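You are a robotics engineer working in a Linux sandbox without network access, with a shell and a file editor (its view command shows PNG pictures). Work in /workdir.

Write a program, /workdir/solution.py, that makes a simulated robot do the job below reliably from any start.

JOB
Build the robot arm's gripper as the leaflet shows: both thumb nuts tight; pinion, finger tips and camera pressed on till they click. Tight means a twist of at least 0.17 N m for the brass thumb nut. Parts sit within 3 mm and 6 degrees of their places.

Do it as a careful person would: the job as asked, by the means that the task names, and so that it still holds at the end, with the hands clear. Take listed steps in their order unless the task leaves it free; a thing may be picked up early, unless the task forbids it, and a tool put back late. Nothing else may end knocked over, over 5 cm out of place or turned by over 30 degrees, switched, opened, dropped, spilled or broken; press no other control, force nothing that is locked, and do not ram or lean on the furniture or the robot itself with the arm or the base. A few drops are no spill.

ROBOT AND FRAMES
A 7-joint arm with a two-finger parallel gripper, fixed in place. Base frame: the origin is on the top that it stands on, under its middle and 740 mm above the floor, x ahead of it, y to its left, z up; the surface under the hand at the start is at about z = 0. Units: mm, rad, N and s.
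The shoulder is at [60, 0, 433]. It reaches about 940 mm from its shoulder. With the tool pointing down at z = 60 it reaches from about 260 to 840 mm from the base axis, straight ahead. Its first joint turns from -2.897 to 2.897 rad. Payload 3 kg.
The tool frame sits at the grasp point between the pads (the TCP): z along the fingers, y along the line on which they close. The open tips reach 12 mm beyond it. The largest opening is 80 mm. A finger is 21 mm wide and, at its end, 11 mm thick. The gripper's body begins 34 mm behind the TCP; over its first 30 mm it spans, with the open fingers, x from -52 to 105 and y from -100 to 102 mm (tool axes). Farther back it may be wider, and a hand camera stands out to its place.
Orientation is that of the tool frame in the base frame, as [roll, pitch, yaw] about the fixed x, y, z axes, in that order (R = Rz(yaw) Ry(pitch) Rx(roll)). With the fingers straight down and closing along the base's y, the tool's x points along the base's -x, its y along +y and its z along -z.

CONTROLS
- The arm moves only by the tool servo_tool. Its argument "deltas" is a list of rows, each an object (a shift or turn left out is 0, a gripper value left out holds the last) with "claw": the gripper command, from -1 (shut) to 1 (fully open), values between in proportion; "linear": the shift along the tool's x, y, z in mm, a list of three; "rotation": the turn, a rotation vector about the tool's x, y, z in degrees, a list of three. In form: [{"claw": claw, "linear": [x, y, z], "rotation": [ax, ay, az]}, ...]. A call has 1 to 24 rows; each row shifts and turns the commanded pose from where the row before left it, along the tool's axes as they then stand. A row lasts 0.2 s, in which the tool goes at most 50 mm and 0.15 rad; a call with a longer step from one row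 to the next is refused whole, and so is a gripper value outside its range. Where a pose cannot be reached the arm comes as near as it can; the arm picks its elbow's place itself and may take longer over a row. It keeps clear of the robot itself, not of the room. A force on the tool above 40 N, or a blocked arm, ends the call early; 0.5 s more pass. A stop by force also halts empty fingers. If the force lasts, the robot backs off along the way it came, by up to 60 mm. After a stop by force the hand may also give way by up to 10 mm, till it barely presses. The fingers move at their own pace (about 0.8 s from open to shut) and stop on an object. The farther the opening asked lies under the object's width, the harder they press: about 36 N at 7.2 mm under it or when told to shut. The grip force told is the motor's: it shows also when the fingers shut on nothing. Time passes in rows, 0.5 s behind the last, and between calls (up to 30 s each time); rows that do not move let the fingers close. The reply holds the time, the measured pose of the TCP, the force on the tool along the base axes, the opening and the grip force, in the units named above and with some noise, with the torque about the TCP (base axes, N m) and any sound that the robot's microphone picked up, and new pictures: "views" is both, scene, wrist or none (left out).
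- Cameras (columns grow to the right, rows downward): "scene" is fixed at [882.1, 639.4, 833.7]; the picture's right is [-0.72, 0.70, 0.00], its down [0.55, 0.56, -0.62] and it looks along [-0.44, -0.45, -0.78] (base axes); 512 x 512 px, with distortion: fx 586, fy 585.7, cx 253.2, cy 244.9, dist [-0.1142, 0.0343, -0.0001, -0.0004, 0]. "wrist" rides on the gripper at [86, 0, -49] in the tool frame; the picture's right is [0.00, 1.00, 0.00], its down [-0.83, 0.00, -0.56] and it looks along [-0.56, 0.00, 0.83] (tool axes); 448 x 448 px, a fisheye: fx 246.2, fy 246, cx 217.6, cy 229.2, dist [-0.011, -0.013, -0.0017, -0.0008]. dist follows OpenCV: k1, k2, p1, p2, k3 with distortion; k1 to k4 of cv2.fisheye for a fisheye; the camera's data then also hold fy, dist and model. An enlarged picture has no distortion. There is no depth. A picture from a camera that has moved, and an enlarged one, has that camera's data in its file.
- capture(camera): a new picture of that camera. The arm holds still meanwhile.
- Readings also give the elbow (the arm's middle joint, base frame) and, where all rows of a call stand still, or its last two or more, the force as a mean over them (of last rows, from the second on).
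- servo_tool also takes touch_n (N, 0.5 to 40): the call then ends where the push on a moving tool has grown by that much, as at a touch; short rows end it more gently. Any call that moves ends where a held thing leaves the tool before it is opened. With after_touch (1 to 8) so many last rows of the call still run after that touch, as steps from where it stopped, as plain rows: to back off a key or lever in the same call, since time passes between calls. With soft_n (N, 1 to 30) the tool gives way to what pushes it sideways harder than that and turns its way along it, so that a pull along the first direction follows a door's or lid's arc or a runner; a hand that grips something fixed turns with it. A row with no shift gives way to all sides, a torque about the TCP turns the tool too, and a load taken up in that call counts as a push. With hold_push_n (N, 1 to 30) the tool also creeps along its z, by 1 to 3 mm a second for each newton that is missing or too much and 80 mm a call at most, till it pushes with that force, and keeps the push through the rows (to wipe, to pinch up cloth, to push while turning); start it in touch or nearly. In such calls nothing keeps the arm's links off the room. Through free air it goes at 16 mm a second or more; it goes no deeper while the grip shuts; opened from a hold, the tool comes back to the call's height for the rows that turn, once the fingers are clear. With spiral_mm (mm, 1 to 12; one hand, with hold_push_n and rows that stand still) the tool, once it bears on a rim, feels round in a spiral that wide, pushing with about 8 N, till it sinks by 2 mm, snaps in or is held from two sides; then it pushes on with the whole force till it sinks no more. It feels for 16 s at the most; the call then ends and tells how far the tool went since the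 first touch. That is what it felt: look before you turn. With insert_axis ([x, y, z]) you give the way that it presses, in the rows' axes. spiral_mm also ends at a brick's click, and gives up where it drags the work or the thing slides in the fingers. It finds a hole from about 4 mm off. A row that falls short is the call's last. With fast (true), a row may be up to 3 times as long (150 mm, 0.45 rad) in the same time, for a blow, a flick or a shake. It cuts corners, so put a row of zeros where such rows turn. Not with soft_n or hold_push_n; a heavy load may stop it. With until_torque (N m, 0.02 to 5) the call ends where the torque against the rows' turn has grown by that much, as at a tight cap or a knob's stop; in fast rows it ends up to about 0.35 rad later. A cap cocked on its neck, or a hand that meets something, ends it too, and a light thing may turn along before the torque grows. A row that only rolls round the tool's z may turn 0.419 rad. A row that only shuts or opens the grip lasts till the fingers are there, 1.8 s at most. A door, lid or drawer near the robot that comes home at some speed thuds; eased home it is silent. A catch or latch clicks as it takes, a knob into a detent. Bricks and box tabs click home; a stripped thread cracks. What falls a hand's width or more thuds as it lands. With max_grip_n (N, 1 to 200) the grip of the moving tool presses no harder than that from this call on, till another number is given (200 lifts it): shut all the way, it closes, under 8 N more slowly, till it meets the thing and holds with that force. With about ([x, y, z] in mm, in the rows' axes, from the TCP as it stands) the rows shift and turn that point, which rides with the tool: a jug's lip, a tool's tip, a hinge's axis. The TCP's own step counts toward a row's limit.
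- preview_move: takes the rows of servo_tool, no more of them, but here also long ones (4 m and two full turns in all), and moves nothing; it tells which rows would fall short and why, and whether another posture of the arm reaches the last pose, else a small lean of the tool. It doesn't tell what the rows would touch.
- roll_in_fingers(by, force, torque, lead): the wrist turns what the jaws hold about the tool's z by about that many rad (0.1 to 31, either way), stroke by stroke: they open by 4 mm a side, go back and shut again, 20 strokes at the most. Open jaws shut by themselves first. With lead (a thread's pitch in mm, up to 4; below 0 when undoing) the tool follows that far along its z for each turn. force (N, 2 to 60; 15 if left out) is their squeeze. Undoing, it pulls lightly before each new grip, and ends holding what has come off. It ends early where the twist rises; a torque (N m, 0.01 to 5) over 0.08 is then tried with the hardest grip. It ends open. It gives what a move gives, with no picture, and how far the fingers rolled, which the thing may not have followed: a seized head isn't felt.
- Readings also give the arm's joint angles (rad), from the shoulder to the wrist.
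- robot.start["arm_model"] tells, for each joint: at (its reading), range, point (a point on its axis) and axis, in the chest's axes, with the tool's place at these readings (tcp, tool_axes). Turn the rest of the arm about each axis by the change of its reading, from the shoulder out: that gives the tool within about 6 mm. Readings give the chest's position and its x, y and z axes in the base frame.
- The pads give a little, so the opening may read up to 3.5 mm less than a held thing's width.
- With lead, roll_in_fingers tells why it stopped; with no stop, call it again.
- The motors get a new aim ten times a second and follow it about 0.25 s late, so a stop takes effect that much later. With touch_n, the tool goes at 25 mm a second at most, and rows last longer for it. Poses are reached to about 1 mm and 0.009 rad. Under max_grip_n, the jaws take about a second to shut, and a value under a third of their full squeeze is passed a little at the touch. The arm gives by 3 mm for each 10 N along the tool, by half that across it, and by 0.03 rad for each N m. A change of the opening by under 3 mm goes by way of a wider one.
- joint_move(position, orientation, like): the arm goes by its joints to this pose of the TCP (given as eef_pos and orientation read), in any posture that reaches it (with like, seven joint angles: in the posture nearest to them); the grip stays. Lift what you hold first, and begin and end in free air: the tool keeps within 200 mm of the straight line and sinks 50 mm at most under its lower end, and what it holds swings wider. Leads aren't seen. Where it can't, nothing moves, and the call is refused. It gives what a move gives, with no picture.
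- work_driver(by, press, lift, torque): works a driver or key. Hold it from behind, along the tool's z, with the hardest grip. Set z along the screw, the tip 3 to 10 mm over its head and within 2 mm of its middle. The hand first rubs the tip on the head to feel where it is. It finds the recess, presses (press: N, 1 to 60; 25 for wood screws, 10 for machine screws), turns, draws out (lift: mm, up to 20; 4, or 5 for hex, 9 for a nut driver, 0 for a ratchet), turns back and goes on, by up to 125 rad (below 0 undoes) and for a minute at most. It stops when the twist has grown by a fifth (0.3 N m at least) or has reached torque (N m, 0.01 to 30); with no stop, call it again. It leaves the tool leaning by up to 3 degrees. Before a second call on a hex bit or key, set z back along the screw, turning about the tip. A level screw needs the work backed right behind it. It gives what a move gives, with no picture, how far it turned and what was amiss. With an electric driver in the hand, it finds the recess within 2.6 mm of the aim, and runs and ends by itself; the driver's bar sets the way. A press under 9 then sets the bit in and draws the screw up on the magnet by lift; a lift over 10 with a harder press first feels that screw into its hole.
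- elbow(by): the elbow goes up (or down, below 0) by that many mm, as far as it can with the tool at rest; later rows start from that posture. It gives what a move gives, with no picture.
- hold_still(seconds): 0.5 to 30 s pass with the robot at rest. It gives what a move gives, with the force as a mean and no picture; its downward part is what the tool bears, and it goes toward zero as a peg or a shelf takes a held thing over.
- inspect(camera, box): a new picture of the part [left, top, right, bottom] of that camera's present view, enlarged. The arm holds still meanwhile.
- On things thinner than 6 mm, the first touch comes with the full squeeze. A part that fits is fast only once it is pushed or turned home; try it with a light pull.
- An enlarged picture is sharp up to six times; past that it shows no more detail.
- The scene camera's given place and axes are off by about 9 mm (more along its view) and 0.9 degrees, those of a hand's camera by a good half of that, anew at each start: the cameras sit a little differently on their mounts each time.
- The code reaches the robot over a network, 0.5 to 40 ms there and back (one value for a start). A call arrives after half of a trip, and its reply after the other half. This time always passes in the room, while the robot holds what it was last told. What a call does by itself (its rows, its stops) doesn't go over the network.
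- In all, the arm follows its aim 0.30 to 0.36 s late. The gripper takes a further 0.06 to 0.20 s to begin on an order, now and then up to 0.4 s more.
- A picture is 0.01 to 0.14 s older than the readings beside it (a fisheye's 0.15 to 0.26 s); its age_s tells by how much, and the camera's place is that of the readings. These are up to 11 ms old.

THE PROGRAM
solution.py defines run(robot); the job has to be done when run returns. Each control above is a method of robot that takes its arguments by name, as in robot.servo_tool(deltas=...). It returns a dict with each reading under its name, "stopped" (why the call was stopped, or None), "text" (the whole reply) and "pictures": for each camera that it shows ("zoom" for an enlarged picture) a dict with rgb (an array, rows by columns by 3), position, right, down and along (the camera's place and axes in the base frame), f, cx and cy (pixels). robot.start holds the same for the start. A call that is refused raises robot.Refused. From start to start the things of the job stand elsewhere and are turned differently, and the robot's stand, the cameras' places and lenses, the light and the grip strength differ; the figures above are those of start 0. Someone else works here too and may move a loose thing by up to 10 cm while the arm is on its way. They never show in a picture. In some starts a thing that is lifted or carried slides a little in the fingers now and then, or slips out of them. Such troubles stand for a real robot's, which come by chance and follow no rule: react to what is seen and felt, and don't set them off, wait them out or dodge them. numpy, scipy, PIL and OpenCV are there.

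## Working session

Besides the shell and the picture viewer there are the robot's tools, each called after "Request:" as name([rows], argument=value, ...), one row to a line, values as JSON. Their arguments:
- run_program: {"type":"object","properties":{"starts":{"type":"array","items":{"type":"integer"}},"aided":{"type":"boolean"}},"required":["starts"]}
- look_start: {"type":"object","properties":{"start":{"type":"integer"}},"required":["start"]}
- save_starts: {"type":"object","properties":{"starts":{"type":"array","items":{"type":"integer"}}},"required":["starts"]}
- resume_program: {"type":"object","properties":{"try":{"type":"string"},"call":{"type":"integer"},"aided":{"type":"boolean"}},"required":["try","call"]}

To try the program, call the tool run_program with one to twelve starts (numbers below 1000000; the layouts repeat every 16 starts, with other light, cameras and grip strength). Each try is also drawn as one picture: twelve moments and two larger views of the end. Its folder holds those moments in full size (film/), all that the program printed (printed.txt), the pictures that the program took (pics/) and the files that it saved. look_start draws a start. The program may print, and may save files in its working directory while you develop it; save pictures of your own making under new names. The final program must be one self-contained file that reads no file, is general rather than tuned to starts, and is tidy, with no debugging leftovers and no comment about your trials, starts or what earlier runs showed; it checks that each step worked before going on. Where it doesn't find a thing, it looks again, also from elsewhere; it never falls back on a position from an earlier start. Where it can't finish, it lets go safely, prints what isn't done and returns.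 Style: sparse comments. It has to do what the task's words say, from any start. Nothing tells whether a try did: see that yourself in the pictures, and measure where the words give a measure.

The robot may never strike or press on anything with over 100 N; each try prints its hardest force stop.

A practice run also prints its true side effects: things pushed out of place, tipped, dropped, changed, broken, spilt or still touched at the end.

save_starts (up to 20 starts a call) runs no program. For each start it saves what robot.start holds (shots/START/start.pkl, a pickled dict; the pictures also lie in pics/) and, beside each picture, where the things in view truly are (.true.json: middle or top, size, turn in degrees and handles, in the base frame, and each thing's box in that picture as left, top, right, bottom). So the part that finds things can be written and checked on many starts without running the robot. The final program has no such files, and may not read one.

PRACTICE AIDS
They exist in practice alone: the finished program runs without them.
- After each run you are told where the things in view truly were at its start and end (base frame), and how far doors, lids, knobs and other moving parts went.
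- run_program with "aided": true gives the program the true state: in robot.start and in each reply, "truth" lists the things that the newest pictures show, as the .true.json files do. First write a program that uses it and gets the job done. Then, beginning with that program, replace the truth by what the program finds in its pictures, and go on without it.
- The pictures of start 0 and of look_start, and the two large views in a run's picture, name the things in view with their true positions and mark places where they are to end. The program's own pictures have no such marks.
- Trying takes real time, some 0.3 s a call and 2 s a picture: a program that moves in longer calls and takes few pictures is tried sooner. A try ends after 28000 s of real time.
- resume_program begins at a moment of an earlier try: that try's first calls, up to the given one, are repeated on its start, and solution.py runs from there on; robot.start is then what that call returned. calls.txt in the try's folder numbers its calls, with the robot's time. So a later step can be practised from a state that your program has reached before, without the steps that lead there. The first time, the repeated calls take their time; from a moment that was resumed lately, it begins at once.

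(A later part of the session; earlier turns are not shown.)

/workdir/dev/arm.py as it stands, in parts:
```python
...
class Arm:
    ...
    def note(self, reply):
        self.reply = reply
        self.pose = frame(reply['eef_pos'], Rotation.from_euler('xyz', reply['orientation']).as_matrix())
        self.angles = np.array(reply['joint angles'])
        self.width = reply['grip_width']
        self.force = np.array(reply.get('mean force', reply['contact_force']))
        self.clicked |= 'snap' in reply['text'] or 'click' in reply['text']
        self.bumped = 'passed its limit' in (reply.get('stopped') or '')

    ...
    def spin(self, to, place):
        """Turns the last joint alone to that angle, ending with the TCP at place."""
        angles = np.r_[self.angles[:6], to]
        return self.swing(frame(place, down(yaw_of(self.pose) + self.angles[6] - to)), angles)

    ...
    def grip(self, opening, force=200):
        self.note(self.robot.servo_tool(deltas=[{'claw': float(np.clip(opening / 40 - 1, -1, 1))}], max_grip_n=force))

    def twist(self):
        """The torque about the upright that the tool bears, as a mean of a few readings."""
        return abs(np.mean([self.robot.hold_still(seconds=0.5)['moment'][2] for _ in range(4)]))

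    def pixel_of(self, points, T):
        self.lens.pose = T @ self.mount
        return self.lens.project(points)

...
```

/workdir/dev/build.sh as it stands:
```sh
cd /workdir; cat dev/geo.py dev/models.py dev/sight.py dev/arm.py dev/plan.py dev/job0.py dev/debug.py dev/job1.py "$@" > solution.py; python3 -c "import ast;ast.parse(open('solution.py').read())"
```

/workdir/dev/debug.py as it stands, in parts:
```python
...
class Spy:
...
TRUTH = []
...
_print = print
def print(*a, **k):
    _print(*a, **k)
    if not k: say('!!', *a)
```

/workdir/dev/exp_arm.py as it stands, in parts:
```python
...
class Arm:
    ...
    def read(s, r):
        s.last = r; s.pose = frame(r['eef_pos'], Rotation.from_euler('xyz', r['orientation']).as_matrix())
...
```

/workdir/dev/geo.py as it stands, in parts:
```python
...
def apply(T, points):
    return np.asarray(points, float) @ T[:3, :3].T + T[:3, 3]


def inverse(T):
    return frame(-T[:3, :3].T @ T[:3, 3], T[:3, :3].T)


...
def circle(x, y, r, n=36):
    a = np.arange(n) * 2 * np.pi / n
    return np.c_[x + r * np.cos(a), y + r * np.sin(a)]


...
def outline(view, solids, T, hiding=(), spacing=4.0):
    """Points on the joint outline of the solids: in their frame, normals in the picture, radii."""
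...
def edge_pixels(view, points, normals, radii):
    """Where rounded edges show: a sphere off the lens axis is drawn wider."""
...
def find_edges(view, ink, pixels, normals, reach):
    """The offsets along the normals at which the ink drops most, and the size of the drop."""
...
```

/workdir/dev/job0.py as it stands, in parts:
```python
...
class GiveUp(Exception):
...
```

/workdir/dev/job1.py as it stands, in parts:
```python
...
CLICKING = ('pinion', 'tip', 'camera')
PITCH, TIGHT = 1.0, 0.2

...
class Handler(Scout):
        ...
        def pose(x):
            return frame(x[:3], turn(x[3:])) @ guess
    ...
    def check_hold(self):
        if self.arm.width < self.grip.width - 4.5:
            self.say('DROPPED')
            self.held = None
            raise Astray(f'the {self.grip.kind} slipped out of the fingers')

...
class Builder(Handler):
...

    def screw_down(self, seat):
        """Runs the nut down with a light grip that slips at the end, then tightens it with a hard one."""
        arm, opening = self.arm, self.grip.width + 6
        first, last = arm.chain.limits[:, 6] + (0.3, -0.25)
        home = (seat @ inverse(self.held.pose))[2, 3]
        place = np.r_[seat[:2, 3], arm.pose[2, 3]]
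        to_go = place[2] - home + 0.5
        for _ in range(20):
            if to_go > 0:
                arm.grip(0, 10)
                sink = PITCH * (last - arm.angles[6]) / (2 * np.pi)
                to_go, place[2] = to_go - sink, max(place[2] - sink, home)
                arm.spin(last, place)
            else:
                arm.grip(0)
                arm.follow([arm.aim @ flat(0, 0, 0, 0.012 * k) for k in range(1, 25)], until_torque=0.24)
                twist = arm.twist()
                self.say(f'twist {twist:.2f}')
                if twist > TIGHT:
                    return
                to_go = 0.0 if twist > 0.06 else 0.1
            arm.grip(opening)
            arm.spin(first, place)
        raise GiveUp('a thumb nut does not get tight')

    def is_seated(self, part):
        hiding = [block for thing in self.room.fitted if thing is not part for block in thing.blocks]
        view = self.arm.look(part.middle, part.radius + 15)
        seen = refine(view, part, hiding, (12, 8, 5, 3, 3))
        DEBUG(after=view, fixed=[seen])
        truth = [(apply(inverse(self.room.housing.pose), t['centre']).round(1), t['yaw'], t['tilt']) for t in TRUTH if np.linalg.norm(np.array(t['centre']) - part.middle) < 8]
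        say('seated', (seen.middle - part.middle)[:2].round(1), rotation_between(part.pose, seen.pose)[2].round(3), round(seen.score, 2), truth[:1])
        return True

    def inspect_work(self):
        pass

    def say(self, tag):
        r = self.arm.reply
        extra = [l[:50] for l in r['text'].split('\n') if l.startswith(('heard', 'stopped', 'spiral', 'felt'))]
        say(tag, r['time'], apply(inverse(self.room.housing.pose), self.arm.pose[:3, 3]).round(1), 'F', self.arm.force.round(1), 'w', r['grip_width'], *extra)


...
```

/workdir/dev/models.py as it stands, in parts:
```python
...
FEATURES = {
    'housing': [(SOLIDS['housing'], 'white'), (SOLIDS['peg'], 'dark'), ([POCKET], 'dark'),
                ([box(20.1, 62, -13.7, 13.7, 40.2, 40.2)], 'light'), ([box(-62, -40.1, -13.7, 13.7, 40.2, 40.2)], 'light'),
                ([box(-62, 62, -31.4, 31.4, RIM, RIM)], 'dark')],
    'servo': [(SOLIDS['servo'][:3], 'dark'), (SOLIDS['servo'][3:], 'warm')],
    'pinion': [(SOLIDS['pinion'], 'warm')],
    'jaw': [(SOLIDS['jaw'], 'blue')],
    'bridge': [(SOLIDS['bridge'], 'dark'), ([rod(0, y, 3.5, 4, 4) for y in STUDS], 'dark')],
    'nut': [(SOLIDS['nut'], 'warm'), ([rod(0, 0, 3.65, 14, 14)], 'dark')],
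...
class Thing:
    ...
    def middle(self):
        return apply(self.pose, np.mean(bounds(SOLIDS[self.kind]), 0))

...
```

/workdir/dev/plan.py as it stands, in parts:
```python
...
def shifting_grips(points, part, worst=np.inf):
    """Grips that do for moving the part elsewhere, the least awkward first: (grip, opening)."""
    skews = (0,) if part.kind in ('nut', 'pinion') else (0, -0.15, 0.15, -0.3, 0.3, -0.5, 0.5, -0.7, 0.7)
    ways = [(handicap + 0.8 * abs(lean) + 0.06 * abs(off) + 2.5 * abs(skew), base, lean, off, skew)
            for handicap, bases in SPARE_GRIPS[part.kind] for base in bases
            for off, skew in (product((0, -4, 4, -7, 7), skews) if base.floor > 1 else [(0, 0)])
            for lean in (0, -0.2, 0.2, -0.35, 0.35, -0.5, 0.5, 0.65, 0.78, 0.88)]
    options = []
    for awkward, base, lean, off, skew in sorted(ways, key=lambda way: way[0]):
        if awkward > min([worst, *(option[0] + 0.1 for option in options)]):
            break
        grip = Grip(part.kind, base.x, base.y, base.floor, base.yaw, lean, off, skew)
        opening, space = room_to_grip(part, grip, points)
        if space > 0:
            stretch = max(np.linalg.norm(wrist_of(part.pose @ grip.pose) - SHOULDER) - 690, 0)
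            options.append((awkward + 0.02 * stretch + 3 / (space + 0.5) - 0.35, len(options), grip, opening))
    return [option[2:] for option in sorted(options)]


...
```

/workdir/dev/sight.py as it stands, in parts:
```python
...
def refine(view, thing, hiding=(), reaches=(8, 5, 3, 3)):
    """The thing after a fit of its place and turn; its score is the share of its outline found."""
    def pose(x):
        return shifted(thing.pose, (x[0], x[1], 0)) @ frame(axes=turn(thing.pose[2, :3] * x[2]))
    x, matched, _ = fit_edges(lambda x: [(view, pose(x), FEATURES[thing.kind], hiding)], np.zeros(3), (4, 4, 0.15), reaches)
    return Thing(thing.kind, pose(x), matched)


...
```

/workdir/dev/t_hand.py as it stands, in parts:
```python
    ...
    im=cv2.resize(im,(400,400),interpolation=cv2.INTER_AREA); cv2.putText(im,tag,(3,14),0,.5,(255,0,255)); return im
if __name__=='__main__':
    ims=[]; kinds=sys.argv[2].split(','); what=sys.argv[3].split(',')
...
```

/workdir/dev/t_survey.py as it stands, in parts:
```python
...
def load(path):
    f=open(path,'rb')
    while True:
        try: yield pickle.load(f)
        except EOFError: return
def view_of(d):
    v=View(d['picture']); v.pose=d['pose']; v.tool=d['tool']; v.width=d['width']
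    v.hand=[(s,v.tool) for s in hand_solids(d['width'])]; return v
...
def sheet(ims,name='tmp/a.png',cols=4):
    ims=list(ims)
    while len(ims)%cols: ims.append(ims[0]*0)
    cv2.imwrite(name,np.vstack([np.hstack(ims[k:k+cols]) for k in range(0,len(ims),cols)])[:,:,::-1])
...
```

```bash
cd /workdir; python3 - <<'E'
p='dev/plan.py'; s=open(p).read()
s=s.replace("if base.floor > 1 else [(0, 0)])","if base.floor > 1 else product([0], skews[:3]))")
s=s.replace("0.65, 0.78, 0.88)]","0.65, 0.76, 0.83, 0.88)]")
open(p,'w').write(s)
E
python3 dev/t_plan.py 7 5 10 0 14 11 12; sh dev/build.sh
```

```text
7 jaw:[[659. 449.] 0,0,26.5 L0.2 o0 s0 r8.0 ->[637. 380.] 0+0s] bri:[[108. 169.] 0,48,0.8 L0.83 o0 s-0.15 r3.8 ->[450. 525.] 5+1s] tip:[[225. 111.] 0,0,7 L-0.35 o0 s0 r8.0 ->[325. 150.] 0+0s] 7.2
5 EARLY tip:[[454. 212.] 0,0,14 L0.35 o-7 s0.5 r6.5 ->[375.   0.] 9+0s] bri:[[144. 135.] 0,42,0.8 L0.76 o0 s0 r8.0 ->[375. 275.] 2+0s] cam:[[288. -53.] 0,0,8 L0.2 o0 s0 r8.0 ->[375.   0.] 0+0s] 13.2
10 bri:[[183. 137.] 0,0,6 L0.83 o0 s0.3 r8.0 ->[275. 275.] 3+0s] tip:[[441. 226.] 0,0,14 L0.2 o0 s0 r7.8 ->[425. 275.] 0+0s] tip:[[176. 234.] 0,0,7 L-0.5 o0 s0 r8.0 ->[200. 275.] 0+0s] cam:[[447. -17.] 0,0,14 L0.2 o0 s0 r8.0 ->[425.   0.] 0+0s] 5.1
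0 jaw:[[782. 256.] 0,0,26.5 L-0.35 o0 s0 r8.0 ->[721. 181.] 0+0s] bri:[[145. 198.] 0,0,6 L0.88 o0 s0 r5.2 ->[225. 300.] 1+0s] nut:[[579. 264.] 0,0,4 L0.5 o0 s0 r8.0 ->[575. 325.] 1+0s] tip:[[402. 183.] 0,0,14 L0.35 o0 s0 r8.0 ->[350. 175.] 0+0s] 5.9
14 jaw:[[467. 290.] -35,22.5,10 L0.2 o0 s0 r8.0 ->[463. 347.] 0+0s] bri:[[158. 179.] 0,0,6 L0.88 o-4 s0 r5.2 ->[125. 325.] 2+0s] 4.2
11 bri:[[185.  82.] 0,0,6 L0.88 o0 s0 r6.4 ->[125. 325.] 0+0s] 2.0
12 bri:[[153. 122.] 0,0,6 L0.83 o0 s0 r6.8 ->[225. 275.] 0+0s] tip:[[432.  42.] 0,0,7 L0.35 o0 s0 r8.0 ->[375.  25.] 0+0s] 2.6
```

Request:
run_program(starts=[2,7], aided=true)

```text
start 2: the program ran to its end; ended at 303 s after 231 calls; force stops 0; side effects: none; picture: runs/026_start2/film.png
truly, at the start (base frame, mm): black gripper servo middle [275.0, 6.0, 23.0], turned -16.0 degrees; blue toothed jaw middle [424.0, 48.0, 29.0], turned -73.0 degrees; blue toothed jaw middle [501.0, 116.0, 29.0], turned -42.0 degrees; grey bridge plate middle [548.0, 506.0, 8.0], turned 74.0 degrees; orange pinion middle [561.0, 226.0, 6.0], turned 172.0 degrees; red finger tip middle [552.0, 155.0, 12.0], turned 26.0 degrees; red finger tip middle [649.0, 411.0, 12.0], turned 97.0 degrees; brass thumb nut middle [625.0, 272.0, 7.0], turned -178.0 degrees; brass thumb nut middle [310.0, 318.0, 7.0], turned -21.0 degrees; green camera middle [581.0, 291.0, 14.0], turned -131.0 degrees
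truly, at the end (base frame, mm): black gripper servo middle [460.0, 261.0, 30.0], turned 45.0 degrees; blue toothed jaw middle [446.0, 264.0, 63.0], turned 46.0 degrees; blue toothed jaw middle [459.0, 244.0, 63.0], turned -135.0 degrees; grey bridge plate middle [548.0, 506.0, 8.0], turned 74.0 degrees; orange pinion middle [453.0, 254.0, 52.0], turned -157.0 degrees; red finger tip middle [552.0, 155.0, 12.0], turned 26.0 degrees; red finger tip middle [649.0, 411.0, 12.0], turned 97.0 degrees; brass thumb nut middle [625.0, 272.0, 7.0], turned -178.0 degrees; brass thumb nut middle [310.0, 318.0, 7.0], turned -21.0 degrees; green camera middle [581.0, 291.0, 14.0], turned -131.0 degrees; leaflet middle [223.0, 470.0, 133.0], turned 41.0 degrees
NOT DONE no loose bridge was found
finished 4 302.9

start 7: the program ran to its end; ended at 310 s after 228 calls; force stops 0; side effects: none; picture: runs/026_start7/film.png
truly, at the start (base frame, mm): black gripper servo middle [422.0, 164.0, 23.0], turned 65.0 degrees; blue toothed jaw middle [470.0, 246.0, 29.0], turned -49.0 degrees; blue toothed jaw middle [659.0, 449.0, 29.0], turned 25.0 degrees; grey bridge plate middle [108.0, 169.0, 8.0], turned -6.0 degrees; orange pinion middle [505.0, 504.0, 6.0], turned 14.0 degrees; red finger tip middle [225.0, 111.0, 12.0], turned -78.0 degrees; red finger tip middle [343.0, 32.0, 12.0], turned -142.0 degrees; brass thumb nut middle [227.0, 270.0, 7.0], turned -46.0 degrees; brass thumb nut middle [310.0, 397.0, 7.0], turned -28.0 degrees; green camera middle [240.0, 223.0, 14.0], turned 86.0 degrees; leaflet middle [594.0, 68.0, 133.0], turned -135.0 degrees
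truly, at the end (base frame, mm): black gripper servo middle [389.0, 305.0, 30.0], turned -134.0 degrees; blue toothed jaw middle [390.0, 322.0, 63.0], turned 45.0 degrees; blue toothed jaw middle [403.0, 302.0, 63.0], turned -135.0 degrees; grey bridge plate middle [475.0, 499.0, 8.0], turned 43.0 degrees; orange pinion middle [396.0, 312.0, 52.0], turned 0.0 degrees; red finger tip middle [225.0, 111.0, 12.0], turned -78.0 degrees; red finger tip middle [343.0, 32.0, 12.0], turned -142.0 degrees; brass thumb nut middle [227.0, 270.0, 7.0], turned -46.0 degrees; brass thumb nut middle [310.0, 397.0, 7.0], turned -28.0 degrees; green camera middle [240.0, 223.0, 14.0], turned 86.0 degrees; leaflet middle [594.0, 68.0, 133.0], turned -135.0 degrees
NOT DONE no loose bridge was found
finished 4 310.5
```

```bash
cd /workdir; sed -n '/== bridge/,$p' runs/026_start7/say.txt; echo; sed -n '/== bridge/,$p' runs/026_start2/say.txt; python3 - <<'E'
exec(open('dev/t_survey.py').read().split("if __name__")[0])
for r in ('026_start2','026_start7'):
  for n,d in enumerate(d for d in load(f'runs/{r}/log.pkl') if 'survey' in d): 
    b=[(k[:3],*Thing(k,T).middle[:2].round().tolist(),round(s,2)) for k,T,s in d['parts'] if k=='bridge']
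    if b: print(r,n,d['survey']['pose'][:3,3].round(),b)
E
```

```text
== bridge plate 235.4
located bridge [108.  168.9] -6 0.82 0.83
shift bridge 0 48 0.8 lean 0.83 off 0 skew -0.15
down 262.6 [-262.9  135.7   17.9] F [ 0.5 -0.7  1.1] w 53.0
held [0. 0. 0.] [0. 0. 0.] 0.0 w 36.9 37.0
slide [1.2 0.  0.8] [-0.003  0.006  0.009] 2.1 0.0 0.68 SLID
set down 279.0 [191.3 132.4  17.9] F [0.2 0.2 0.9] w 36.7 stopped in row 4: the force on the tool changed by
located bridge [473.5 496.5] 43 0.88 0.41
located bridge [474.  497.6] 44 0.82 0.39
located bridge [473.4 496.8] 43 0.88 0.4
located bridge [473.3 496.8] 43 0.87 0.39
!! NOT DONE no loose bridge was found
!! finished 4 310.5

== bridge plate 244.5
located bridge [549.  507.2] 75 0.8 0.39
located bridge [549.  506.8] 74 0.79 0.4
located bridge [549.1 506.7] 74 0.79 0.42
located bridge [549.  506.6] 74 0.79 0.41
!! NOT DONE no loose bridge was found
!! finished 4 302.9
026_start2 2 [699. 375. 289.] [('bri', 550.0, 507.0, 0.73), ('bri', 245.0, -19.0, 0.47), ('bri', 9.0, 169.0, 0.47)]
026_start2 8 [550. 507. 238.] [('bri', 549.0, 505.0, 0.8)]
026_start2 9 [548. 505. 238.] [('bri', 549.0, 505.0, 0.79)]
026_start2 10 [548. 505. 238.] [('bri', 549.0, 505.0, 0.79)]
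026_start2 11 [548. 505. 238.] [('bri', 549.0, 505.0, 0.79)]
026_start2 12 [333. 134. 289.] [('bri', 549.0, 506.0, 0.57)]
026_start2 13 [452. 254. 289.] [('bri', 550.0, 505.0, 0.69)]
026_start2 14 [573. 375. 289.] [('bri', 550.0, 505.0, 0.73), ('bri', 509.0, 889.0, 0.44)]
026_start2 16 [452. 254. 289.] [('bri', 549.0, 505.0, 0.7)]
026_start2 17 [525. 414. 289.] [('bri', 550.0, 506.0, 0.77), ('bri', 515.0, 891.0, 0.69)]
026_start2 18 [293. 181. 289.] [('bri', 550.0, 507.0, 0.52)]
026_start2 19 [452. 255. 289.] [('bri', 547.0, 506.0, 0.69)]
026_start2 20 [639. 265. 290.] [('bri', 550.0, 504.0, 0.66)]
026_start2 22 [452. 254. 289.] [('bri', 549.0, 507.0, 0.7)]
026_start7 0 [643. 432. 291.] [('bri', 106.0, 165.0, 0.49)]
026_start7 1 [396. 311. 290.] [('bri', 108.0, 168.0, 0.74), ('bri', 328.0, -331.0, 0.61)]
026_start7 2 [302. 127. 290.] [('bri', 106.0, 167.0, 0.44)]
026_start7 8 [398. 168. 238.] [('bri', 107.0, 168.0, 0.82)]
026_start7 9 [475. 500. 238.] [('bri', 476.0, 499.0, 0.88)]
026_start7 10 [476. 499. 238.] [('bri', 475.0, 501.0, 0.82)]
026_start7 11 [475. 500. 238.] [('bri', 476.0, 499.0, 0.88)]
026_start7 12 [477. 500. 238.] [('bri', 476.0, 499.0, 0.87)]
026_start7 13 [517. 432. 290.] [('bri', 476.0, 499.0, 0.82)]
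026_start7 14 [533. 497. 289.] [('bri', 476.0, 499.0, 0.8)]
026_start7 15 [583. 322. 290.] [('bri', 477.0, 499.0, 0.79)]
026_start7 17 [397. 311. 289.] [('bri', 477.0, 499.0, 0.83)]
```

```bash
cd /workdir; cat dev/t_hand.py; cat > dev/t_fit.py <<'E'
# python3 dev/t_fit.py kind log:n log:n ... : edge fit of a kind in survey views
exec(open('dev/t_survey.py').read().split("if __name__")[0])
def overlay(v,t,hid=()):
    im=cv2.resize(v.rgb,(448,448)); k=448/len(v.rgb)
    for solids,ink in FEATURES[t.kind]:
        p,n,r=outline(v,solids,t.pose,hid)
        if not len(p): continue
        px=edge_pixels(v,apply(t.pose,p),n,r); o,s=find_edges(v,ink,px,n,3)
        for q,oo,ss in zip(px,o,s): cv2.circle(im,tuple((q*k).round().astype(int).tolist()),1,(0,255,0) if abs(oo)<1.5 and ss>.025 else (255,255,0) if ss>.025 else (255,0,0),-1)
    cv2.putText(im,f'{t.score:.2f}',(5,20),0,.6,(255,255,0),2); return im
if __name__=='__main__':
  ims=[]
  for a in sys.argv[2:]:
    r,n=a.split(':'); d=[d for d in load(f'runs/{r}/log.pkl') if 'survey' in d][int(n)]
    v=view_of(d['survey']); hid=[b for t in d['fixed'] if t[0]!='wall' for b in Thing(*t).blocks]
    t=refine(v,[Thing(*p) for p in d['parts'] if p[0]==sys.argv[1]][0],hid); print(a,t.middle,t.score); ims.append(overlay(v,t,hid))
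  sheet(ims,cols=min(4,len(ims)))
E
python3 dev/t_fit.py bridge 026_start2:8 026_start7:8 026_start7:9
```

```text
import sys
src=open('dev/t_survey.py').read(); exec(src[:src.index("if __name__")])
def over(v,kind,T,hiding,tag=''):
    im=cv2.resize(v.rgb,None,fx=2,fy=2,interpolation=cv2.INTER_CUBIC)
    for solids,ink in FEATURES[kind]:
        p,n,r=outline(v,solids,T,hiding,7)
        if len(p):
            for q in edge_pixels(v,apply(T,p),n,r): cv2.circle(im,tuple(np.round(q*2+.5).astype(int)),2,(0,255,255),-1)
    im=cv2.resize(im,(400,400),interpolation=cv2.INTER_AREA); cv2.putText(im,tag,(3,14),0,.5,(255,0,255)); return im
if __name__=='__main__':
    ims=[]; kinds=sys.argv[2].split(','); what=sys.argv[3].split(',')
    for i,d in enumerate(load(sys.argv[1])):
        if 'inhand' in d and d['held'][0] in kinds and 'hand' in what:
            v=view_of(d['inhand']); x=d['x']; ims.append(over(v,d['held'][0],v.tool@frame(x[:3],turn(x[3:]))@d['held'][1],(),f'{i} hand'))
        if 'close' in d and d['part'][0] in kinds and 'close' in what:
            v=view_of(d['close']); ims.append(over(v,d['part'][0],d['part'][1],(),f'{i} close'))
        if 'after' in d and d['fixed'][-1][0] in kinds and 'after' in what:
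            v=view_of(d['after']); ims.append(over(v,*d['fixed'][-1][:2],(),f'{i} after'))
    sheet(ims[:12],'tmp/b.png',min(4,len(ims)))
026_start2:8 [549.  507.2   8. ] 0.3918918918918919
026_start7:8 [108.  168.9   8. ] 0.832258064516129
026_start7:9 [473.5 496.5   8. ] 0.40939597315436244
```

View /workdir/tmp/a.png

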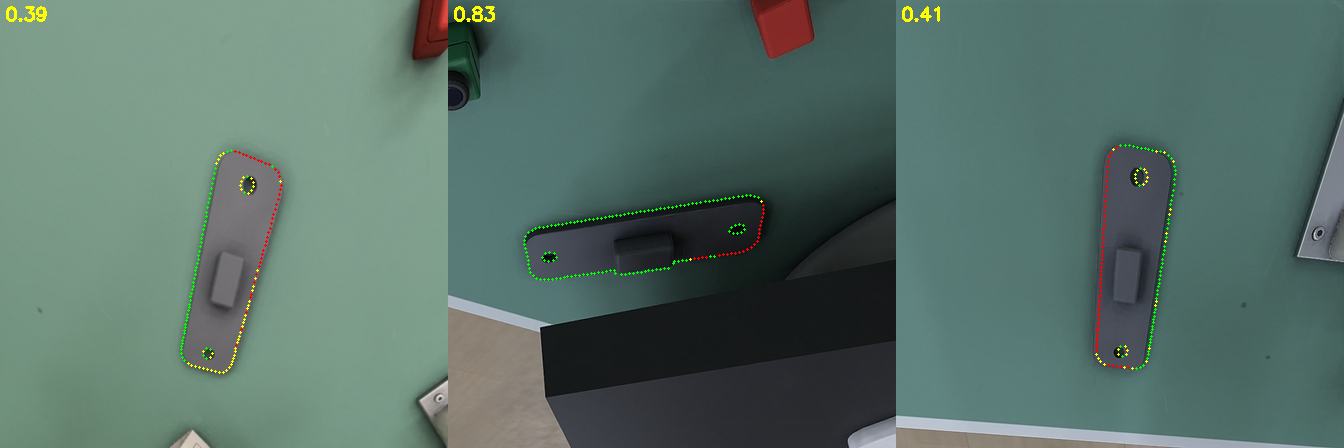

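```bash
cd /workdir; sed -i "s/'bridge': \[(SOLIDS\['bridge'\], 'dark')/'bridge': [(SOLIDS['bridge'], 'black')/" dev/models.py; python3 dev/t_fit.py bridge 026_start2:8 026_start7:8 026_start7:9 024_start7:8; sh dev/build.sh
```

```text
026_start2:8 [549.2 506.1   8. ] 0.7567567567567568
026_start7:8 [108.  168.8   8. ] 0.9290322580645162
026_start7:9 [475.  498.7   8. ] 0.8120805369127517
024_start7:8 [ 321.5 -307.5    8. ] 0.3225806451612903
```

Request:
run_program(starts=[2], aided=true)

```text
start 2: the program ran to its end; ended at 646 s after 346 calls; force stops 0; side effects: none; picture: runs/027_start2/film.png
truly, at the start (base frame, mm): black gripper servo middle [275.0, 6.0, 23.0], turned -16.0 degrees; blue toothed jaw middle [424.0, 48.0, 29.0], turned -73.0 degrees; blue toothed jaw middle [501.0, 116.0, 29.0], turned -42.0 degrees; grey bridge plate middle [548.0, 506.0, 8.0], turned 74.0 degrees; orange pinion middle [561.0, 226.0, 6.0], turned 172.0 degrees; red finger tip middle [552.0, 155.0, 12.0], turned 26.0 degrees; red finger tip middle [649.0, 411.0, 12.0], turned 97.0 degrees; brass thumb nut middle [625.0, 272.0, 7.0], turned -178.0 degrees; brass thumb nut middle [310.0, 318.0, 7.0], turned -21.0 degrees; green camera middle [581.0, 291.0, 14.0], turned -131.0 degrees
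truly, at the end (base frame, mm): black gripper servo middle [460.0, 262.0, 30.0], turned 46.0 degrees; blue toothed jaw middle [447.0, 265.0, 63.0], turned 45.0 degrees; blue toothed jaw middle [460.0, 245.0, 63.0], turned -135.0 degrees; grey bridge plate middle [453.0, 254.0, 67.0], turned 45.0 degrees; orange pinion middle [453.0, 255.0, 52.0], turned -156.0 degrees; red finger tip middle [552.0, 155.0, 12.0], turned 26.0 degrees; red finger tip middle [649.0, 411.0, 12.0], turned 97.0 degrees; brass thumb nut middle [485.0, 222.0, 71.0], turned -38.0 degrees; brass thumb nut middle [310.0, 318.0, 7.0], turned -21.0 degrees; green camera middle [581.0, 291.0, 14.0], turned -131.0 degrees; leaflet middle [223.0, 470.0, 133.0], turned 41.0 degrees
NOT DONE a thumb nut does not get tight
finished 5 646.3
```

```bash
cd /workdir; sed -n '/== bridge/,$p' runs/027_start2/say.txt; n=$(grep -n until_torque runs/027_start2/spy.txt | head -1 | cut -d: -f1); sed -n "$((n-14)),$((n+16))p" runs/027_start2/spy.txt | sed "s/{'position.*]}//; s/orientation: //; s/contact_//; s/| joints allow[^|]*//" | cut -c1-400
```

```text
== bridge plate 245.5
located bridge [548.8 506. ] 74 0.8 0.73
close [-0.2  0.1] 0.01 0.96
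down 263.1 [-245.1 -110.4   18.9] F [ 0.7 -0.8 -0.3] w 42.0
held [-0.6  0.5  0.3] [-0.001 -0.001  0.002] 0.83 w 26.7 28.000000000000004
slide [-0.  -0.1 -0.1] [ 0.001 -0.017  0.002] 0.6 1.0 0.86 
in 282.2 [ 0.4  0.8 80.2] F [-0.4  0.7 -0.4] w 26.7 stopped in row 7: the force on the tool changed by
pressed, left -0.4 284.1 [ 0.3  0.7 77.4] F [-2.7  2.1  2.7] w 26.7
seated [ 0.7 -0.5] -0.001 0.51 [(array([ 0.1,  0.7, 67.5]), 45.0, 0)]
== thumb nut 1 288.9
located nut [625.1 271.9] 8 0.92 1.0
close [0.8 0. ] -0.056 0.9
down 304.7 [-135.4  110.1   14.6] F [-0.2  0.7 -0.5] w 38.7
held [ 0.  -0.  -1.1] [-0.002  0.004 -0.003] 0.88 w 23.2 24.207531163629415
slide [-0.2  0.   0.1] [-0.    -0.003 -0.   ] 0.3 0.84 0.81 
in 321.2 [ 0.7 45.5 84.1] F [ 0.1 -0.1 -0.5] w 23.2 stopped in row 6: the force on the tool changed by
pressed, left 6.7 323.1 [ 0.7 45.5 84.1] F [ 1.1 -1.6  4.4] w 23.2
twist 0.18 492.6 [-0.3 46.  77.3] F [0.  1.2 0. ] w 23.8 stopped in row 19: the torque grew by the amount a
twist 0.03 502.5 [-0.5 45.9 77.2] F [ 0.9 -0.5  0.7] w 23.6 stopped in row 7: the torque grew by the amount as
twist 0.03 531.7 [-0.3 45.9 77.3] F [-1.   1.2  1. ] w 23.3 stopped in row 12: the torque grew by the amount a
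twist 0.03 562.0 [-0.2 46.  77.1] F [0.4 0.4 0.9] w 23.6 stopped in row 10: the torque grew by the amount a
twist 0.02 590.8 [ 0.2 46.  77.2] F [-0.6 -2.  -0.2] w 23.3 stopped in row 9: the torque grew by the amount as
twist 0.02 619.9 [ 0.3 46.  77.4] F [-1.2  0.4 -0.3] w 23.4 stopped in row 9: the torque grew by the amount as
!! NOT DONE a thumb nut does not get tight
!! finished 5 646.3
265 joint_move  rows=0 | time: 430.8 | eef_pos: [484.8, 222.0, 78.7] | [-3.138, 0.002, 0.772] | force: [0.2, 0.1, 0.0] | moment: [0.01, 0.01, -0.03] | grip_width: 29.8 | grasp_force: 0.2 | joint angles: [0.421, 0.592, 0.04, 2.377, -0.108, 0.178, -3.353]
266 servo_tool {'max_grip_n': 10} rows=1 | time: 432.3 | eef_pos: [484.9, 221.9, 78.7] | [-3.138, 0.002, 0.772] | force: [-0.3, 0.6, 0.7] | mean force: [0.2, -0.27, 0.19] | moment: [-0.02, -0.02, 0.03] | grip_width: 23.7 | grasp_force: 11.2 | joint angles: [0.419, 0.592, 0.042, 2.377, -0.108, 0.178, -3.353] 
267 joint_move  rows=0 | time: 440.1 | eef_pos: [485.1, 222.1, 77.8] | [-3.14, 0.002, 1.876] | force: [-0.2, 0.2, 0.7] | moment: [-0.01, 0.02, 0.02] | grip_width: 23.6 | grasp_force: 11.3 | joint angles: [0.459, 0.592, 0.014, 2.377, -0.052, 0.175, 1.787]
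268 servo_tool {'max_grip_n': 200} rows=1 | time: 441.1 | eef_pos: [485.0, 222.0, 77.7] | [-3.14, 0.002, 1.876] | force: [-0.2, 0.2, 0.8] | mean force: [0.03, -0.02, -0.01] | moment: [-0.03, 0.02, 0.01] | grip_width: 29.9 | grasp_force: 0.0 | joint angles: [0.459, 0.592, 0.014, 2.377, -0.052, 0.175, 1.787] 
269 joint_move  rows=0 | time: 448.8 | eef_pos: [484.9, 222.2, 77.5] | [-3.141, 0.001, 0.728] | force: [0.1, -0.4, -0.7] | moment: [-0.04, 0.03, 0.0] | grip_width: 29.9 | grasp_force: 0.1 | joint angles: [0.422, 0.593, 0.037, 2.375, -0.124, 0.175, -3.293]
270 servo_tool {'max_grip_n': 10} rows=1 | time: 450.1 | eef_pos: [485.0, 222.0, 77.4] | [-3.141, 0.001, 0.726] | force: [0.2, 0.3, 0.1] | mean force: [0.23, -0.22, 0.17] | moment: [0.01, -0.04, 0.0] | grip_width: 24.3 | grasp_force: 11.7 | joint angles: [0.422, 0.593, 0.037, 2.375, -0.122, 0.175, -3.293] 
271 joint_move  rows=0 | time: 457.8 | eef_pos: [485.2, 222.2, 77.1] | [3.14, 0.002, 1.892] | force: [0.1, -1.0, 0.1] | moment: [-0.01, -0.05, 0.11] | grip_width: 24.3 | grasp_force: 8.8 | joint angles: [0.445, 0.595, 0.023, 2.377, -0.086, 0.169, 1.796]
272 servo_tool {'max_grip_n': 200} rows=1 | time: 459.1 | eef_pos: [485.1, 222.2, 77.0] | [3.14, 0.002, 1.892] | force: [0.0, -0.2, 0.0] | mean force: [-0.49, -0.07, 0.04] | moment: [0.0, -0.02, -0.01] | grip_width: 30.2 | grasp_force: 0.1 | joint angles: [0.445, 0.595, 0.021, 2.377, -0.084, 0.169, 1.796] 
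273 joint_move  rows=0 | time: 466.8 | eef_pos: [485.0, 222.4, 76.9] | [-3.14, 0.001, 0.749] | force: [-0.1, 0.7, 0.6] | moment: [-0.04, 0.0, -0.02] | grip_width: 30.2 | grasp_force: 0.1 | joint angles: [0.429, 0.595, 0.035, 2.375, -0.101, 0.173, -3.334]
274 servo_tool {'max_grip_n': 10} rows=1 | time: 468.3 | eef_pos: [485.2, 222.3, 76.9] | [-3.14, 0.001, 0.749] | force: [0.0, 0.4, 1.3] | mean force: [0.16, -0.01, 0.39] | moment: [-0.02, -0.01, 0.05] | grip_width: 24.1 | grasp_force: 10.6 | joint angles: [0.428, 0.595, 0.035, 2.375, -0.101, 0.175, -3.334] 
275 joint_move  rows=0 | time: 476.0 | eef_pos: [485.1, 222.3, 77.1] | [3.14, 0.002, 1.873] | force: [0.1, 0.1, -0.3] | moment: [0.01, -0.05, 0.13] | grip_width: 24.1 | grasp_force: 8.8 | joint angles: [0.456, 0.595, 0.016, 2.377, -0.066, 0.169, 1.801]
276 servo_tool {'max_grip_n': 200} rows=1 | time: 477.1 | eef_pos: [485.1, 222.3, 77.0] | [3.14, 0.002, 1.873] | force: [0.2, -0.3, 0.6] | mean force: [0.04, -0.09, 0.31] | moment: [0.0, -0.01, -0.01] | grip_width: 30.0 | grasp_force: 0.1 | joint angles: [0.456, 0.595, 0.016, 2.377, -0.065, 0.169, 1.801] 
277 joint_move  rows=0 | time: 484.8 | eef_pos: [485.2, 222.0, 76.8] | [-3.14, 0.002, 0.742] | force: [0.6, -0.3, 0.2] | moment: [0.02, -0.02, 0.01] | grip_width: 30.0 | grasp_force: 0.0 | joint angles: [0.419, 0.597, 0.04, 2.375, -0.12, 0.175, -3.314]
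278 servo_tool {'max_grip_n': 200} rows=1 | time: 485.9 | eef_pos: [485.0, 222.1, 76.8] | [-3.141, 0.002, 0.745] | force: [0.5, 0.0, -0.2] | mean force: [-0.37, -0.03, 0.15] | moment: [0.02, -0.01, -0.04] | grip_width: 23.7 | grasp_force: 44.1 | joint angles: [0.421, 0.597, 0.038, 2.375, -0.122, 0.173, -3.314] 
279 servo_tool {'until_torque': 0.24} rows=24 | time: 492.6 | eef_pos: [485.2, 222.2, 76.8] | [-3.141, 0.003, 0.538] | force: [0.0, 1.2, 0.0] | moment: [0.16, 0.07, 0.01] | grip_width: 23.8 | grasp_force: 44.2 | joint angles: [0.454, 0.595, 0.017, 2.374, -0.058, 0.176, -3.154] | stopped in row 19: the torque grew by the amount asked; the commanded pose is now the measured one
280 hold_still {'seconds': 0.5} rows=0 | time: 493.6 | eef_pos: [485.1, 222.2, 76.8] | [3.141, 0.003, 0.543] | force: [-0.2, 0.9, 0.3] | mean force: [0.04, 0.02, 0.21] | moment: [0.22, 0.14, 0.1] | grip_width: 23.8 | grasp_force: 43.2 | joint angles: [0.454, 0.595, 0.017, 2.374, -0.059, 0.176, -3.157]
281 hold_still {'seconds': 0.5} rows=0 | time: 494.6 | eef_pos: [485.1, 222.2, 76.8] | [3.141, 0.003, 0.544] | force: [-1.4, 1.7, 0.5] | mean force: [0.08, -0.28, 0.35] | moment: [0.23, 0.14, 0.14] | grip_width: 23.8 | grasp_force: 43.8 | joint angles: [0.452, 0.595, 0.017, 2.374, -0.059, 0.176, -3.159]
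282 hold_still {'seconds': 0.5} rows=0 | time: 495.6 | eef_pos: [485.1, 222.2, 76.8] | [3.141, 0.003, 0.544] | force: [-0.9, 1.7, 0.0] | mean force: [-0.16, -0.32, 0.39] | moment: [-0.28, -0.1, 0.24] | grip_width: 23.8 | grasp_force: 44.1 | joint angles: [0.452, 0.595, 0.019, 2.374, -0.059, 0.176, -3.161]
283 hold_still {'seconds': 0.5} rows=0 | time: 496.7 | eef_pos: [485.1, 222.2, 76.8] | [3.141, 0.003, 0.544] | force: [0.3, -0.3, 0.3] | mean force: [0.09, -0.51, 0.11] | moment: [-0.3, -0.09, 0.23] | grip_width: 23.8 | grasp_force: 44.4 | joint angles: [0.452, 0.595, 0.019, 2.374, -0.059, 0.176, -3.161]
284 servo_tool {'max_grip_n': 200} rows=1 | time: 497.7 | eef_pos: [485.1, 222.2, 76.7] | [3.141, 0.003, 0.544] | force: [0.1, 0.8, 0.2] | mean force: [-0.08, -0.23, 0.07] | moment: [0.0, 0.0, 0.02] | grip_width: 30.8 | grasp_force: 0.1 | joint angles: [0.452, 0.595, 0.019, 2.374, -0.059, 0.176, -3.159] 
285 joint_move  rows=0 | time: 498.8 | eef_pos: [485.0, 222.4, 76.7] | [3.141, 0.004, 0.731] | force: [0.2, -0.5, 0.0] | moment: [-0.05, 0.02, 0.02] | grip_width: 30.8 | grasp_force: 0.1 | joint angles: [0.429, 0.597, 0.033, 2.374, -0.11, 0.176, -3.307]
286 servo_tool {'max_grip_n': 200} rows=1 | time: 499.9 | eef_pos: [485.2, 222.3, 76.7] | [3.141, 0.004, 0.73] | force: [2.6, -2.0, 0.7] | mean force: [0.16, -0.3, 0.22] | moment: [0.13, 0.09, -0.12] | grip_width: 23.9 | grasp_force: 44.0 | joint angles: [0.429, 0.597, 0.033, 2.374, -0.11, 0.176, -3.306] 
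287 servo_tool {'until_torque': 0.24} rows=24 | time: 502.5 | eef_pos: [485.3, 222.4, 76.7] | [3.141, 0.003, 0.665] | force: [0.9, -0.5, 0.7] | moment: [0.24, 0.15, -0.17] | grip_width: 23.6 | grasp_force: 44.3 | joint angles: [0.438, 0.597, 0.026, 2.374, -0.091, 0.178, -3.257] | stopped in row 7: the torque grew by the amount asked; the commanded pose is now the measured one
288 hold_still {'seconds': 0.5} rows=0 | time: 503.5 | eef_pos: [485.3, 222.3, 76.7] | [3.141, 0.003, 0.667] | force: [-0.8, 1.0, 0.8] | mean force: [-0.34, -0.15, 0.22] | moment: [0.0, 0.09, 0.02] | grip_width: 23.6 | grasp_force: 43.8 | joint angles: [0.438, 0.597, 0.028, 2.374, -0.091, 0.178, -3.259]
289 hold_still {'seconds': 0.5} rows=0 | time: 504.6 | eef_pos: [485.3, 222.3, 76.7] | [3.141, 0.003, 0.667] | force: [0.2, -0.3, -0.8] | mean force: [0.35, -0.26, 0.57] | moment: [0.11, -0.06, -0.12] | grip_width: 23.6 | grasp_force: 43.8 | joint angles: [0.438, 0.597, 0.028, 2.374, -0.093, 0.178, -3.259]
290 hold_still {'seconds': 0.5} rows=0 | time: 505.6 | eef_pos: [485.3, 222.3, 76.7] | [3.141, 0.003, 0.667] | force: [-1.6, 2.1, 1.3] | mean force: [0.43, -0.12, 0.18] | moment: [-0.12, 0.03, 0.1] | grip_width: 23.6 | grasp_force: 43.9 | joint angles: [0.436, 0.597, 0.028, 2.374, -0.091, 0.178, -3.259]
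291 hold_still {'seconds': 0.5} rows=0 | time: 506.6 | eef_pos: [485.3, 222.3, 76.7] | [-3.141, 0.004, 0.668] | force: [1.4, -1.2, -0.5] | mean force: [0.12, -0.19, 0.1] | moment: [0.11, -0.1, -0.11] | grip_width: 23.6 | grasp_force: 43.9 | joint angles: [0.438, 0.597, 0.028, 2.374, -0.093, 0.178, -3.259]
292 servo_tool {'max_grip_n': 200} rows=1 | time: 507.6 | eef_pos: [485.3, 222.3, 76.6] | [-3.142, 0.003, 0.667] | force: [0.4, -0.1, -0.5] | mean force: [-0.12, 0.01, -0.01] | moment: [-0.03, -0.03, 0.01] | grip_width: 30.4 | grasp_force: 0.0 | joint angles: [0.438, 0.597, 0.026, 2.374, -0.093, 0.176, -3.259] 
293 joint_move  rows=0 | time: 508.6 | eef_pos: [485.3, 222.3, 76.6] | [-3.141, 0.004, 0.752] | force: [-0.1, 0.6, -0.4] | moment: [0.01, 0.02, 0.04] | grip_width: 30.4 | grasp_force: 0.0 | joint angles: [0.421, 0.597, 0.038, 2.372, -0.131, 0.178, -3.313]
294 servo_tool {'max_grip_n': 10} rows=1 | time: 510.1 | eef_pos: [485.3, 222.3, 77.6] | [-3.141, 0.004, 0.75] | force: [0.0, 0.9, -0.1] | mean force: [-0.2, -0.29, 0.12] | moment: [0.0, -0.04, -0.05] | grip_width: 24.1 | grasp_force: 10.7 | joint angles: [0.421, 0.595, 0.038, 2.374, -0.131, 0.18, -3.313] 
295 joint_move  rows=0 | time: 517.8 | eef_pos: [485.3, 221.9, 77.6] | [3.14, -0.002, 1.892] | force: [-0.5, -0.8, 4.4] | moment: [-0.02, 0.07, 0.1] | grip_width: 24.2 | grasp_force: 9.2 | joint angles: [0.435, 0.593, 0.03, 2.377, -0.091, 0.169, 1.798]
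```

```bash
cd /workdir; cat > dev/exp_tight.py <<'E'

def run(robot):
    class R:
        pass
    r=Spy(robot)
    arm=Arm.__new__(Arm); arm.robot=r; arm.clicked=False; arm.note(robot.start); arm.aim=arm.pose.copy(); arm.at_rest=True
    place=arm.pose[:3,3].copy()
    def nut():
        rep=r.capture(camera='wrist'); t=[t for t in TRUTH if 'nut' in t['name'] and np.linalg.norm(np.array(t['centre'])-place)<15]
        return t[0] if t else None
    _print(nut(), arm.angles)
    for force in (10,15,20,25,30,25,20):
        arm.grip(0,force)
        ms=[]
        for k in range(6):
            arm.spin(arm.angles[6]+0.12,place); ms.append(arm.reply['moment'][2])
        hs=[r.hold_still(seconds=0.5)['moment'][2] for _ in range(6)]
        g=arm.reply['grasp_force']
        arm.grip(30); t=nut()
        _print(force,g,ms,hs,t and t['yaw'],t and t['centre'],arm.angles[6])
E
sh dev/build.sh dev/exp_tight.py
```

```text
(no output)
```

Request:
resume_program(try="027_start2", call=277, aided=true)

```text
start 2: the program ran to its end; ended at 593 s after 106 calls; force stops 0; side effects: none; picture: runs/028_start2/film.png
truly, at the start (base frame, mm): black gripper servo middle [275.0, 6.0, 23.0], turned -16.0 degrees; blue toothed jaw middle [424.0, 48.0, 29.0], turned -73.0 degrees; blue toothed jaw middle [501.0, 116.0, 29.0], turned -42.0 degrees; grey bridge plate middle [548.0, 506.0, 8.0], turned 74.0 degrees; orange pinion middle [561.0, 226.0, 6.0], turned 172.0 degrees; red finger tip middle [552.0, 155.0, 12.0], turned 26.0 degrees; red finger tip middle [649.0, 411.0, 12.0], turned 97.0 degrees; brass thumb nut middle [625.0, 272.0, 7.0], turned -178.0 degrees; brass thumb nut middle [310.0, 318.0, 7.0], turned -21.0 degrees; green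 camera middle [581.0, 291.0, 14.0], turned -131.0 degrees
truly, at the end (base frame, mm): blue toothed jaw middle [450.0, 266.0, 63.0], turned 43.0 degrees; blue toothed jaw middle [452.0, 237.0, 63.0], turned -135.0 degrees; grey bridge plate middle [463.0, 262.0, 67.0], turned 29.0 degrees; orange pinion middle [435.0, 236.0, 48.0], turned 166.0 degrees; red finger tip middle [552.0, 155.0, 12.0], turned 26.0 degrees; red finger tip middle [649.0, 411.0, 12.0], turned 97.0 degrees; brass thumb nut middle [485.0, 222.0, 71.0], turned -9.0 degrees; brass thumb nut middle [310.0, 318.0, 7.0], turned -21.0 degrees; green camera middle [581.0, 291.0, 14.0], turned -131.0 degrees; leaflet middle [223.0, 470.0, 133.0], turned 41.0 degrees
{'name': 'brass thumb nut', 'centre': [485.0, 222.0, 71.0], 'size': [25.0, 25.0, 14.0], 'yaw': -146.0, 'tilt': 0, 'foot_top_z': [64.0, 78.0]} [ 0.426  0.595  0.035  2.374 -0.106  0.178 -3.323]
10 12.8 [0.05, 0.12, 0.1, 0.09, 0.13, 0.05] [0.07, 0.03, 0.02, 0.02, 0.0, 0.01] -179.0 [485.0, 222.0, 71.0] -2.525
15 12.8 [-0.02, 0.01, -0.01, 0.01, -0.01, -0.01] [-0.05, 0.0, 0.01, -0.01, 0.02, -0.02] 140.0 [485.0, 222.0, 71.0] -1.824
20 16.9 [0.03, 0.02, 0.0, 0.02, 0.06, 0.06] [0.01, 0.03, 0.02, 0.0, -0.02, 0.01] 99.0 [485.0, 222.0, 71.0] -1.159
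25 25.7 [0.02, -0.02, 0.01, 0.01, 0.06, -0.02] [0.02, -0.02, -0.01, 0.03, -0.04, -0.03] 58.0 [485.0, 222.0, 71.0] -0.559
30 27.4 [0.02, 0.04, 0.02, 0.04, 0.0, 0.04] [-0.01, -0.02, 0.02, -0.01, -0.02, -0.02] 18.0 [485.0, 222.0, 71.0] 0.155
25 23.3 [0.0, -0.02, 0.01, 0.09, 0.1, 0.07] [-0.01, 0.05, -0.05, -0.02, -0.01, -0.07] -9.0 [485.0, 222.0, 71.0] 0.745
20 18.0 [0.26, 0.19, 0.12, 0.09, 0.16, 0.2] [0.19, 0.12, 0.14, 0.13, 0.15, 0.14] -9.0 [485.0, 222.0, 71.0] 1.351
```

```bash
cd /workdir; python3 - <<'E'
p='dev/job1.py'; s=open(p).read()
a=s.index("    def screw_down(self, seat):"); b=s.index("    def is_seated(")
s=s[:a]+'''    def screw_down(self, seat):
        """Runs the nut down, stroke by stroke, with a light grip that slips once it bears."""
        arm = self.arm
        first, last = arm.chain.limits[:, 6] + (0.3, -0.25)
        home = (seat @ inverse(self.held.pose))[2, 3]
        place = np.r_[seat[:2, 3], arm.pose[2, 3]]
        for _ in range(16):
            arm.grip(0, 10)
            place[2] = max(place[2] - PITCH * (last - arm.angles[6]) / (2 * np.pi), home)
            arm.spin(last, place)
            bears = arm.twist > 0.06 and place[2] < home + 2
            self.say(f'stroke {arm.twist:.2f}')
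            self.check_hold()
            arm.grip(self.grip.width + 6)
            arm.spin(first, place)
            if (bears or place[2] == home) and self.tighten(place):
                return
        raise GiveUp('a thumb nut does not get tight')

    def tighten(self, place):
        """Turns on with a firm grip till the fingers slip on the nut; False if it is not tight by then."""
        arm = self.arm
        for force in (32, 200):
            arm.grip(0, force)
            twists = []
            for _ in range(12):
                arm.spin(arm.angles[6] + 0.06, place)
                twists.append(arm.twist)
            self.say(f'tighten {arm.reply["grasp_force"]} {twists} {np.mean(twists[3:]):.2f}')
            if np.mean(twists[3:]) > TIGHT:
                return True
            if np.mean(twists[6:]) < 0.08:
                break
        arm.grip(self.grip.width + 6)
        return False

'''+s[b:]
s=s.replace("PITCH, TIGHT = 1.0, 0.2","PITCH, TIGHT = 1.0, 0.22")
open(p,'w').write(s)
p='dev/arm.py'; s=open(p).read()
a=s.index("    def twist(self):"); b=s.index("    def pixel_of(")
s=s[:a]+s[b:]
s=s.replace("""        self.clicked |=""","""        self.twist = reply['moment'][2]
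        self.clicked |=""")
open(p,'w').write(s)
E
sh dev/build.sh
```

```text
(no output)
```

Request:
run_program(starts=[2,9], aided=true)

```text
start 2: the program ran to its end; ended at 817 s after 479 calls; force stops 0; side effects: none; picture: runs/029_start2/film.png
truly, at the start (base frame, mm): black gripper servo middle [275.0, 6.0, 23.0], turned -16.0 degrees; blue toothed jaw middle [424.0, 48.0, 29.0], turned -73.0 degrees; blue toothed jaw middle [501.0, 116.0, 29.0], turned -42.0 degrees; grey bridge plate middle [548.0, 506.0, 8.0], turned 74.0 degrees; orange pinion middle [561.0, 226.0, 6.0], turned 172.0 degrees; red finger tip middle [552.0, 155.0, 12.0], turned 26.0 degrees; red finger tip middle [649.0, 411.0, 12.0], turned 97.0 degrees; brass thumb nut middle [625.0, 272.0, 7.0], turned -178.0 degrees; brass thumb nut middle [310.0, 318.0, 7.0], turned -21.0 degrees; green camera middle [581.0, 291.0, 14.0], turned -131.0 degrees
truly, at the end (base frame, mm): black gripper servo middle [460.0, 262.0, 30.0], turned 45.0 degrees; blue toothed jaw middle [446.0, 265.0, 63.0], turned 45.0 degrees; blue toothed jaw middle [459.0, 245.0, 63.0], turned -134.0 degrees; grey bridge plate middle [453.0, 254.0, 67.0], turned 45.0 degrees; red finger tip middle [426.0, 228.0, 90.0], turned 47.0 degrees; red finger tip middle [480.0, 282.0, 90.0], turned 45.0 degrees; brass thumb nut middle [485.0, 222.0, 71.0], turned -48.0 degrees; brass thumb nut middle [420.0, 287.0, 71.0], turned 9.0 degrees; green camera middle [451.0, 185.0, 48.0], turned 136.0 degrees; leaflet middle [223.0, 470.0, 133.0], turned 41.0 degrees
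finished 10 817.0

start 9: the program ran to its end; ended at 927 s after 494 calls; force stops 0; side effects: none; picture: runs/029_start9/film.png
truly, at the start (base frame, mm): black gripper servo middle [728.0, 74.0, 23.0], turned 68.0 degrees; blue toothed jaw middle [534.0, 269.0, 29.0], turned -67.0 degrees; blue toothed jaw middle [830.0, 207.0, 29.0], turned -86.0 degrees; grey bridge plate middle [375.0, 219.0, 8.0], turned -73.0 degrees; orange pinion middle [606.0, 79.0, 6.0], turned 164.0 degrees; red finger tip middle [597.0, 252.0, 12.0], turned 180.0 degrees; red finger tip middle [645.0, 143.0, 12.0], turned -64.0 degrees; brass thumb nut middle [417.0, 26.0, 7.0], turned 20.0 degrees; brass thumb nut middle [287.0, 310.0, 7.0], turned 165.0 degrees; green camera middle [440.0, 287.0, 14.0], turned -112.0 degrees; leaflet middle [543.0, -173.0, 133.0], turned -167.0 degrees
truly, at the end (base frame, mm): black gripper servo middle [490.0, 140.0, 30.0], turned 179.0 degrees; blue toothed jaw middle [503.0, 151.0, 63.0], turned 0.0 degrees; blue toothed jaw middle [498.0, 128.0, 63.0], turned -180.0 degrees; grey bridge plate middle [499.0, 139.0, 67.0], turned 180.0 degrees; red finger tip middle [538.0, 140.0, 90.0], turned 179.0 degrees; red finger tip middle [462.0, 140.0, 90.0], turned 0.0 degrees; brass thumb nut middle [500.0, 186.0, 71.0], turned -124.0 degrees; brass thumb nut middle [500.0, 94.0, 71.0], turned -127.0 degrees; green camera middle [550.0, 188.0, 48.0], turned -89.0 degrees; leaflet middle [543.0, -173.0, 133.0], turned -167.0 degrees
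finished 10 927.3
```

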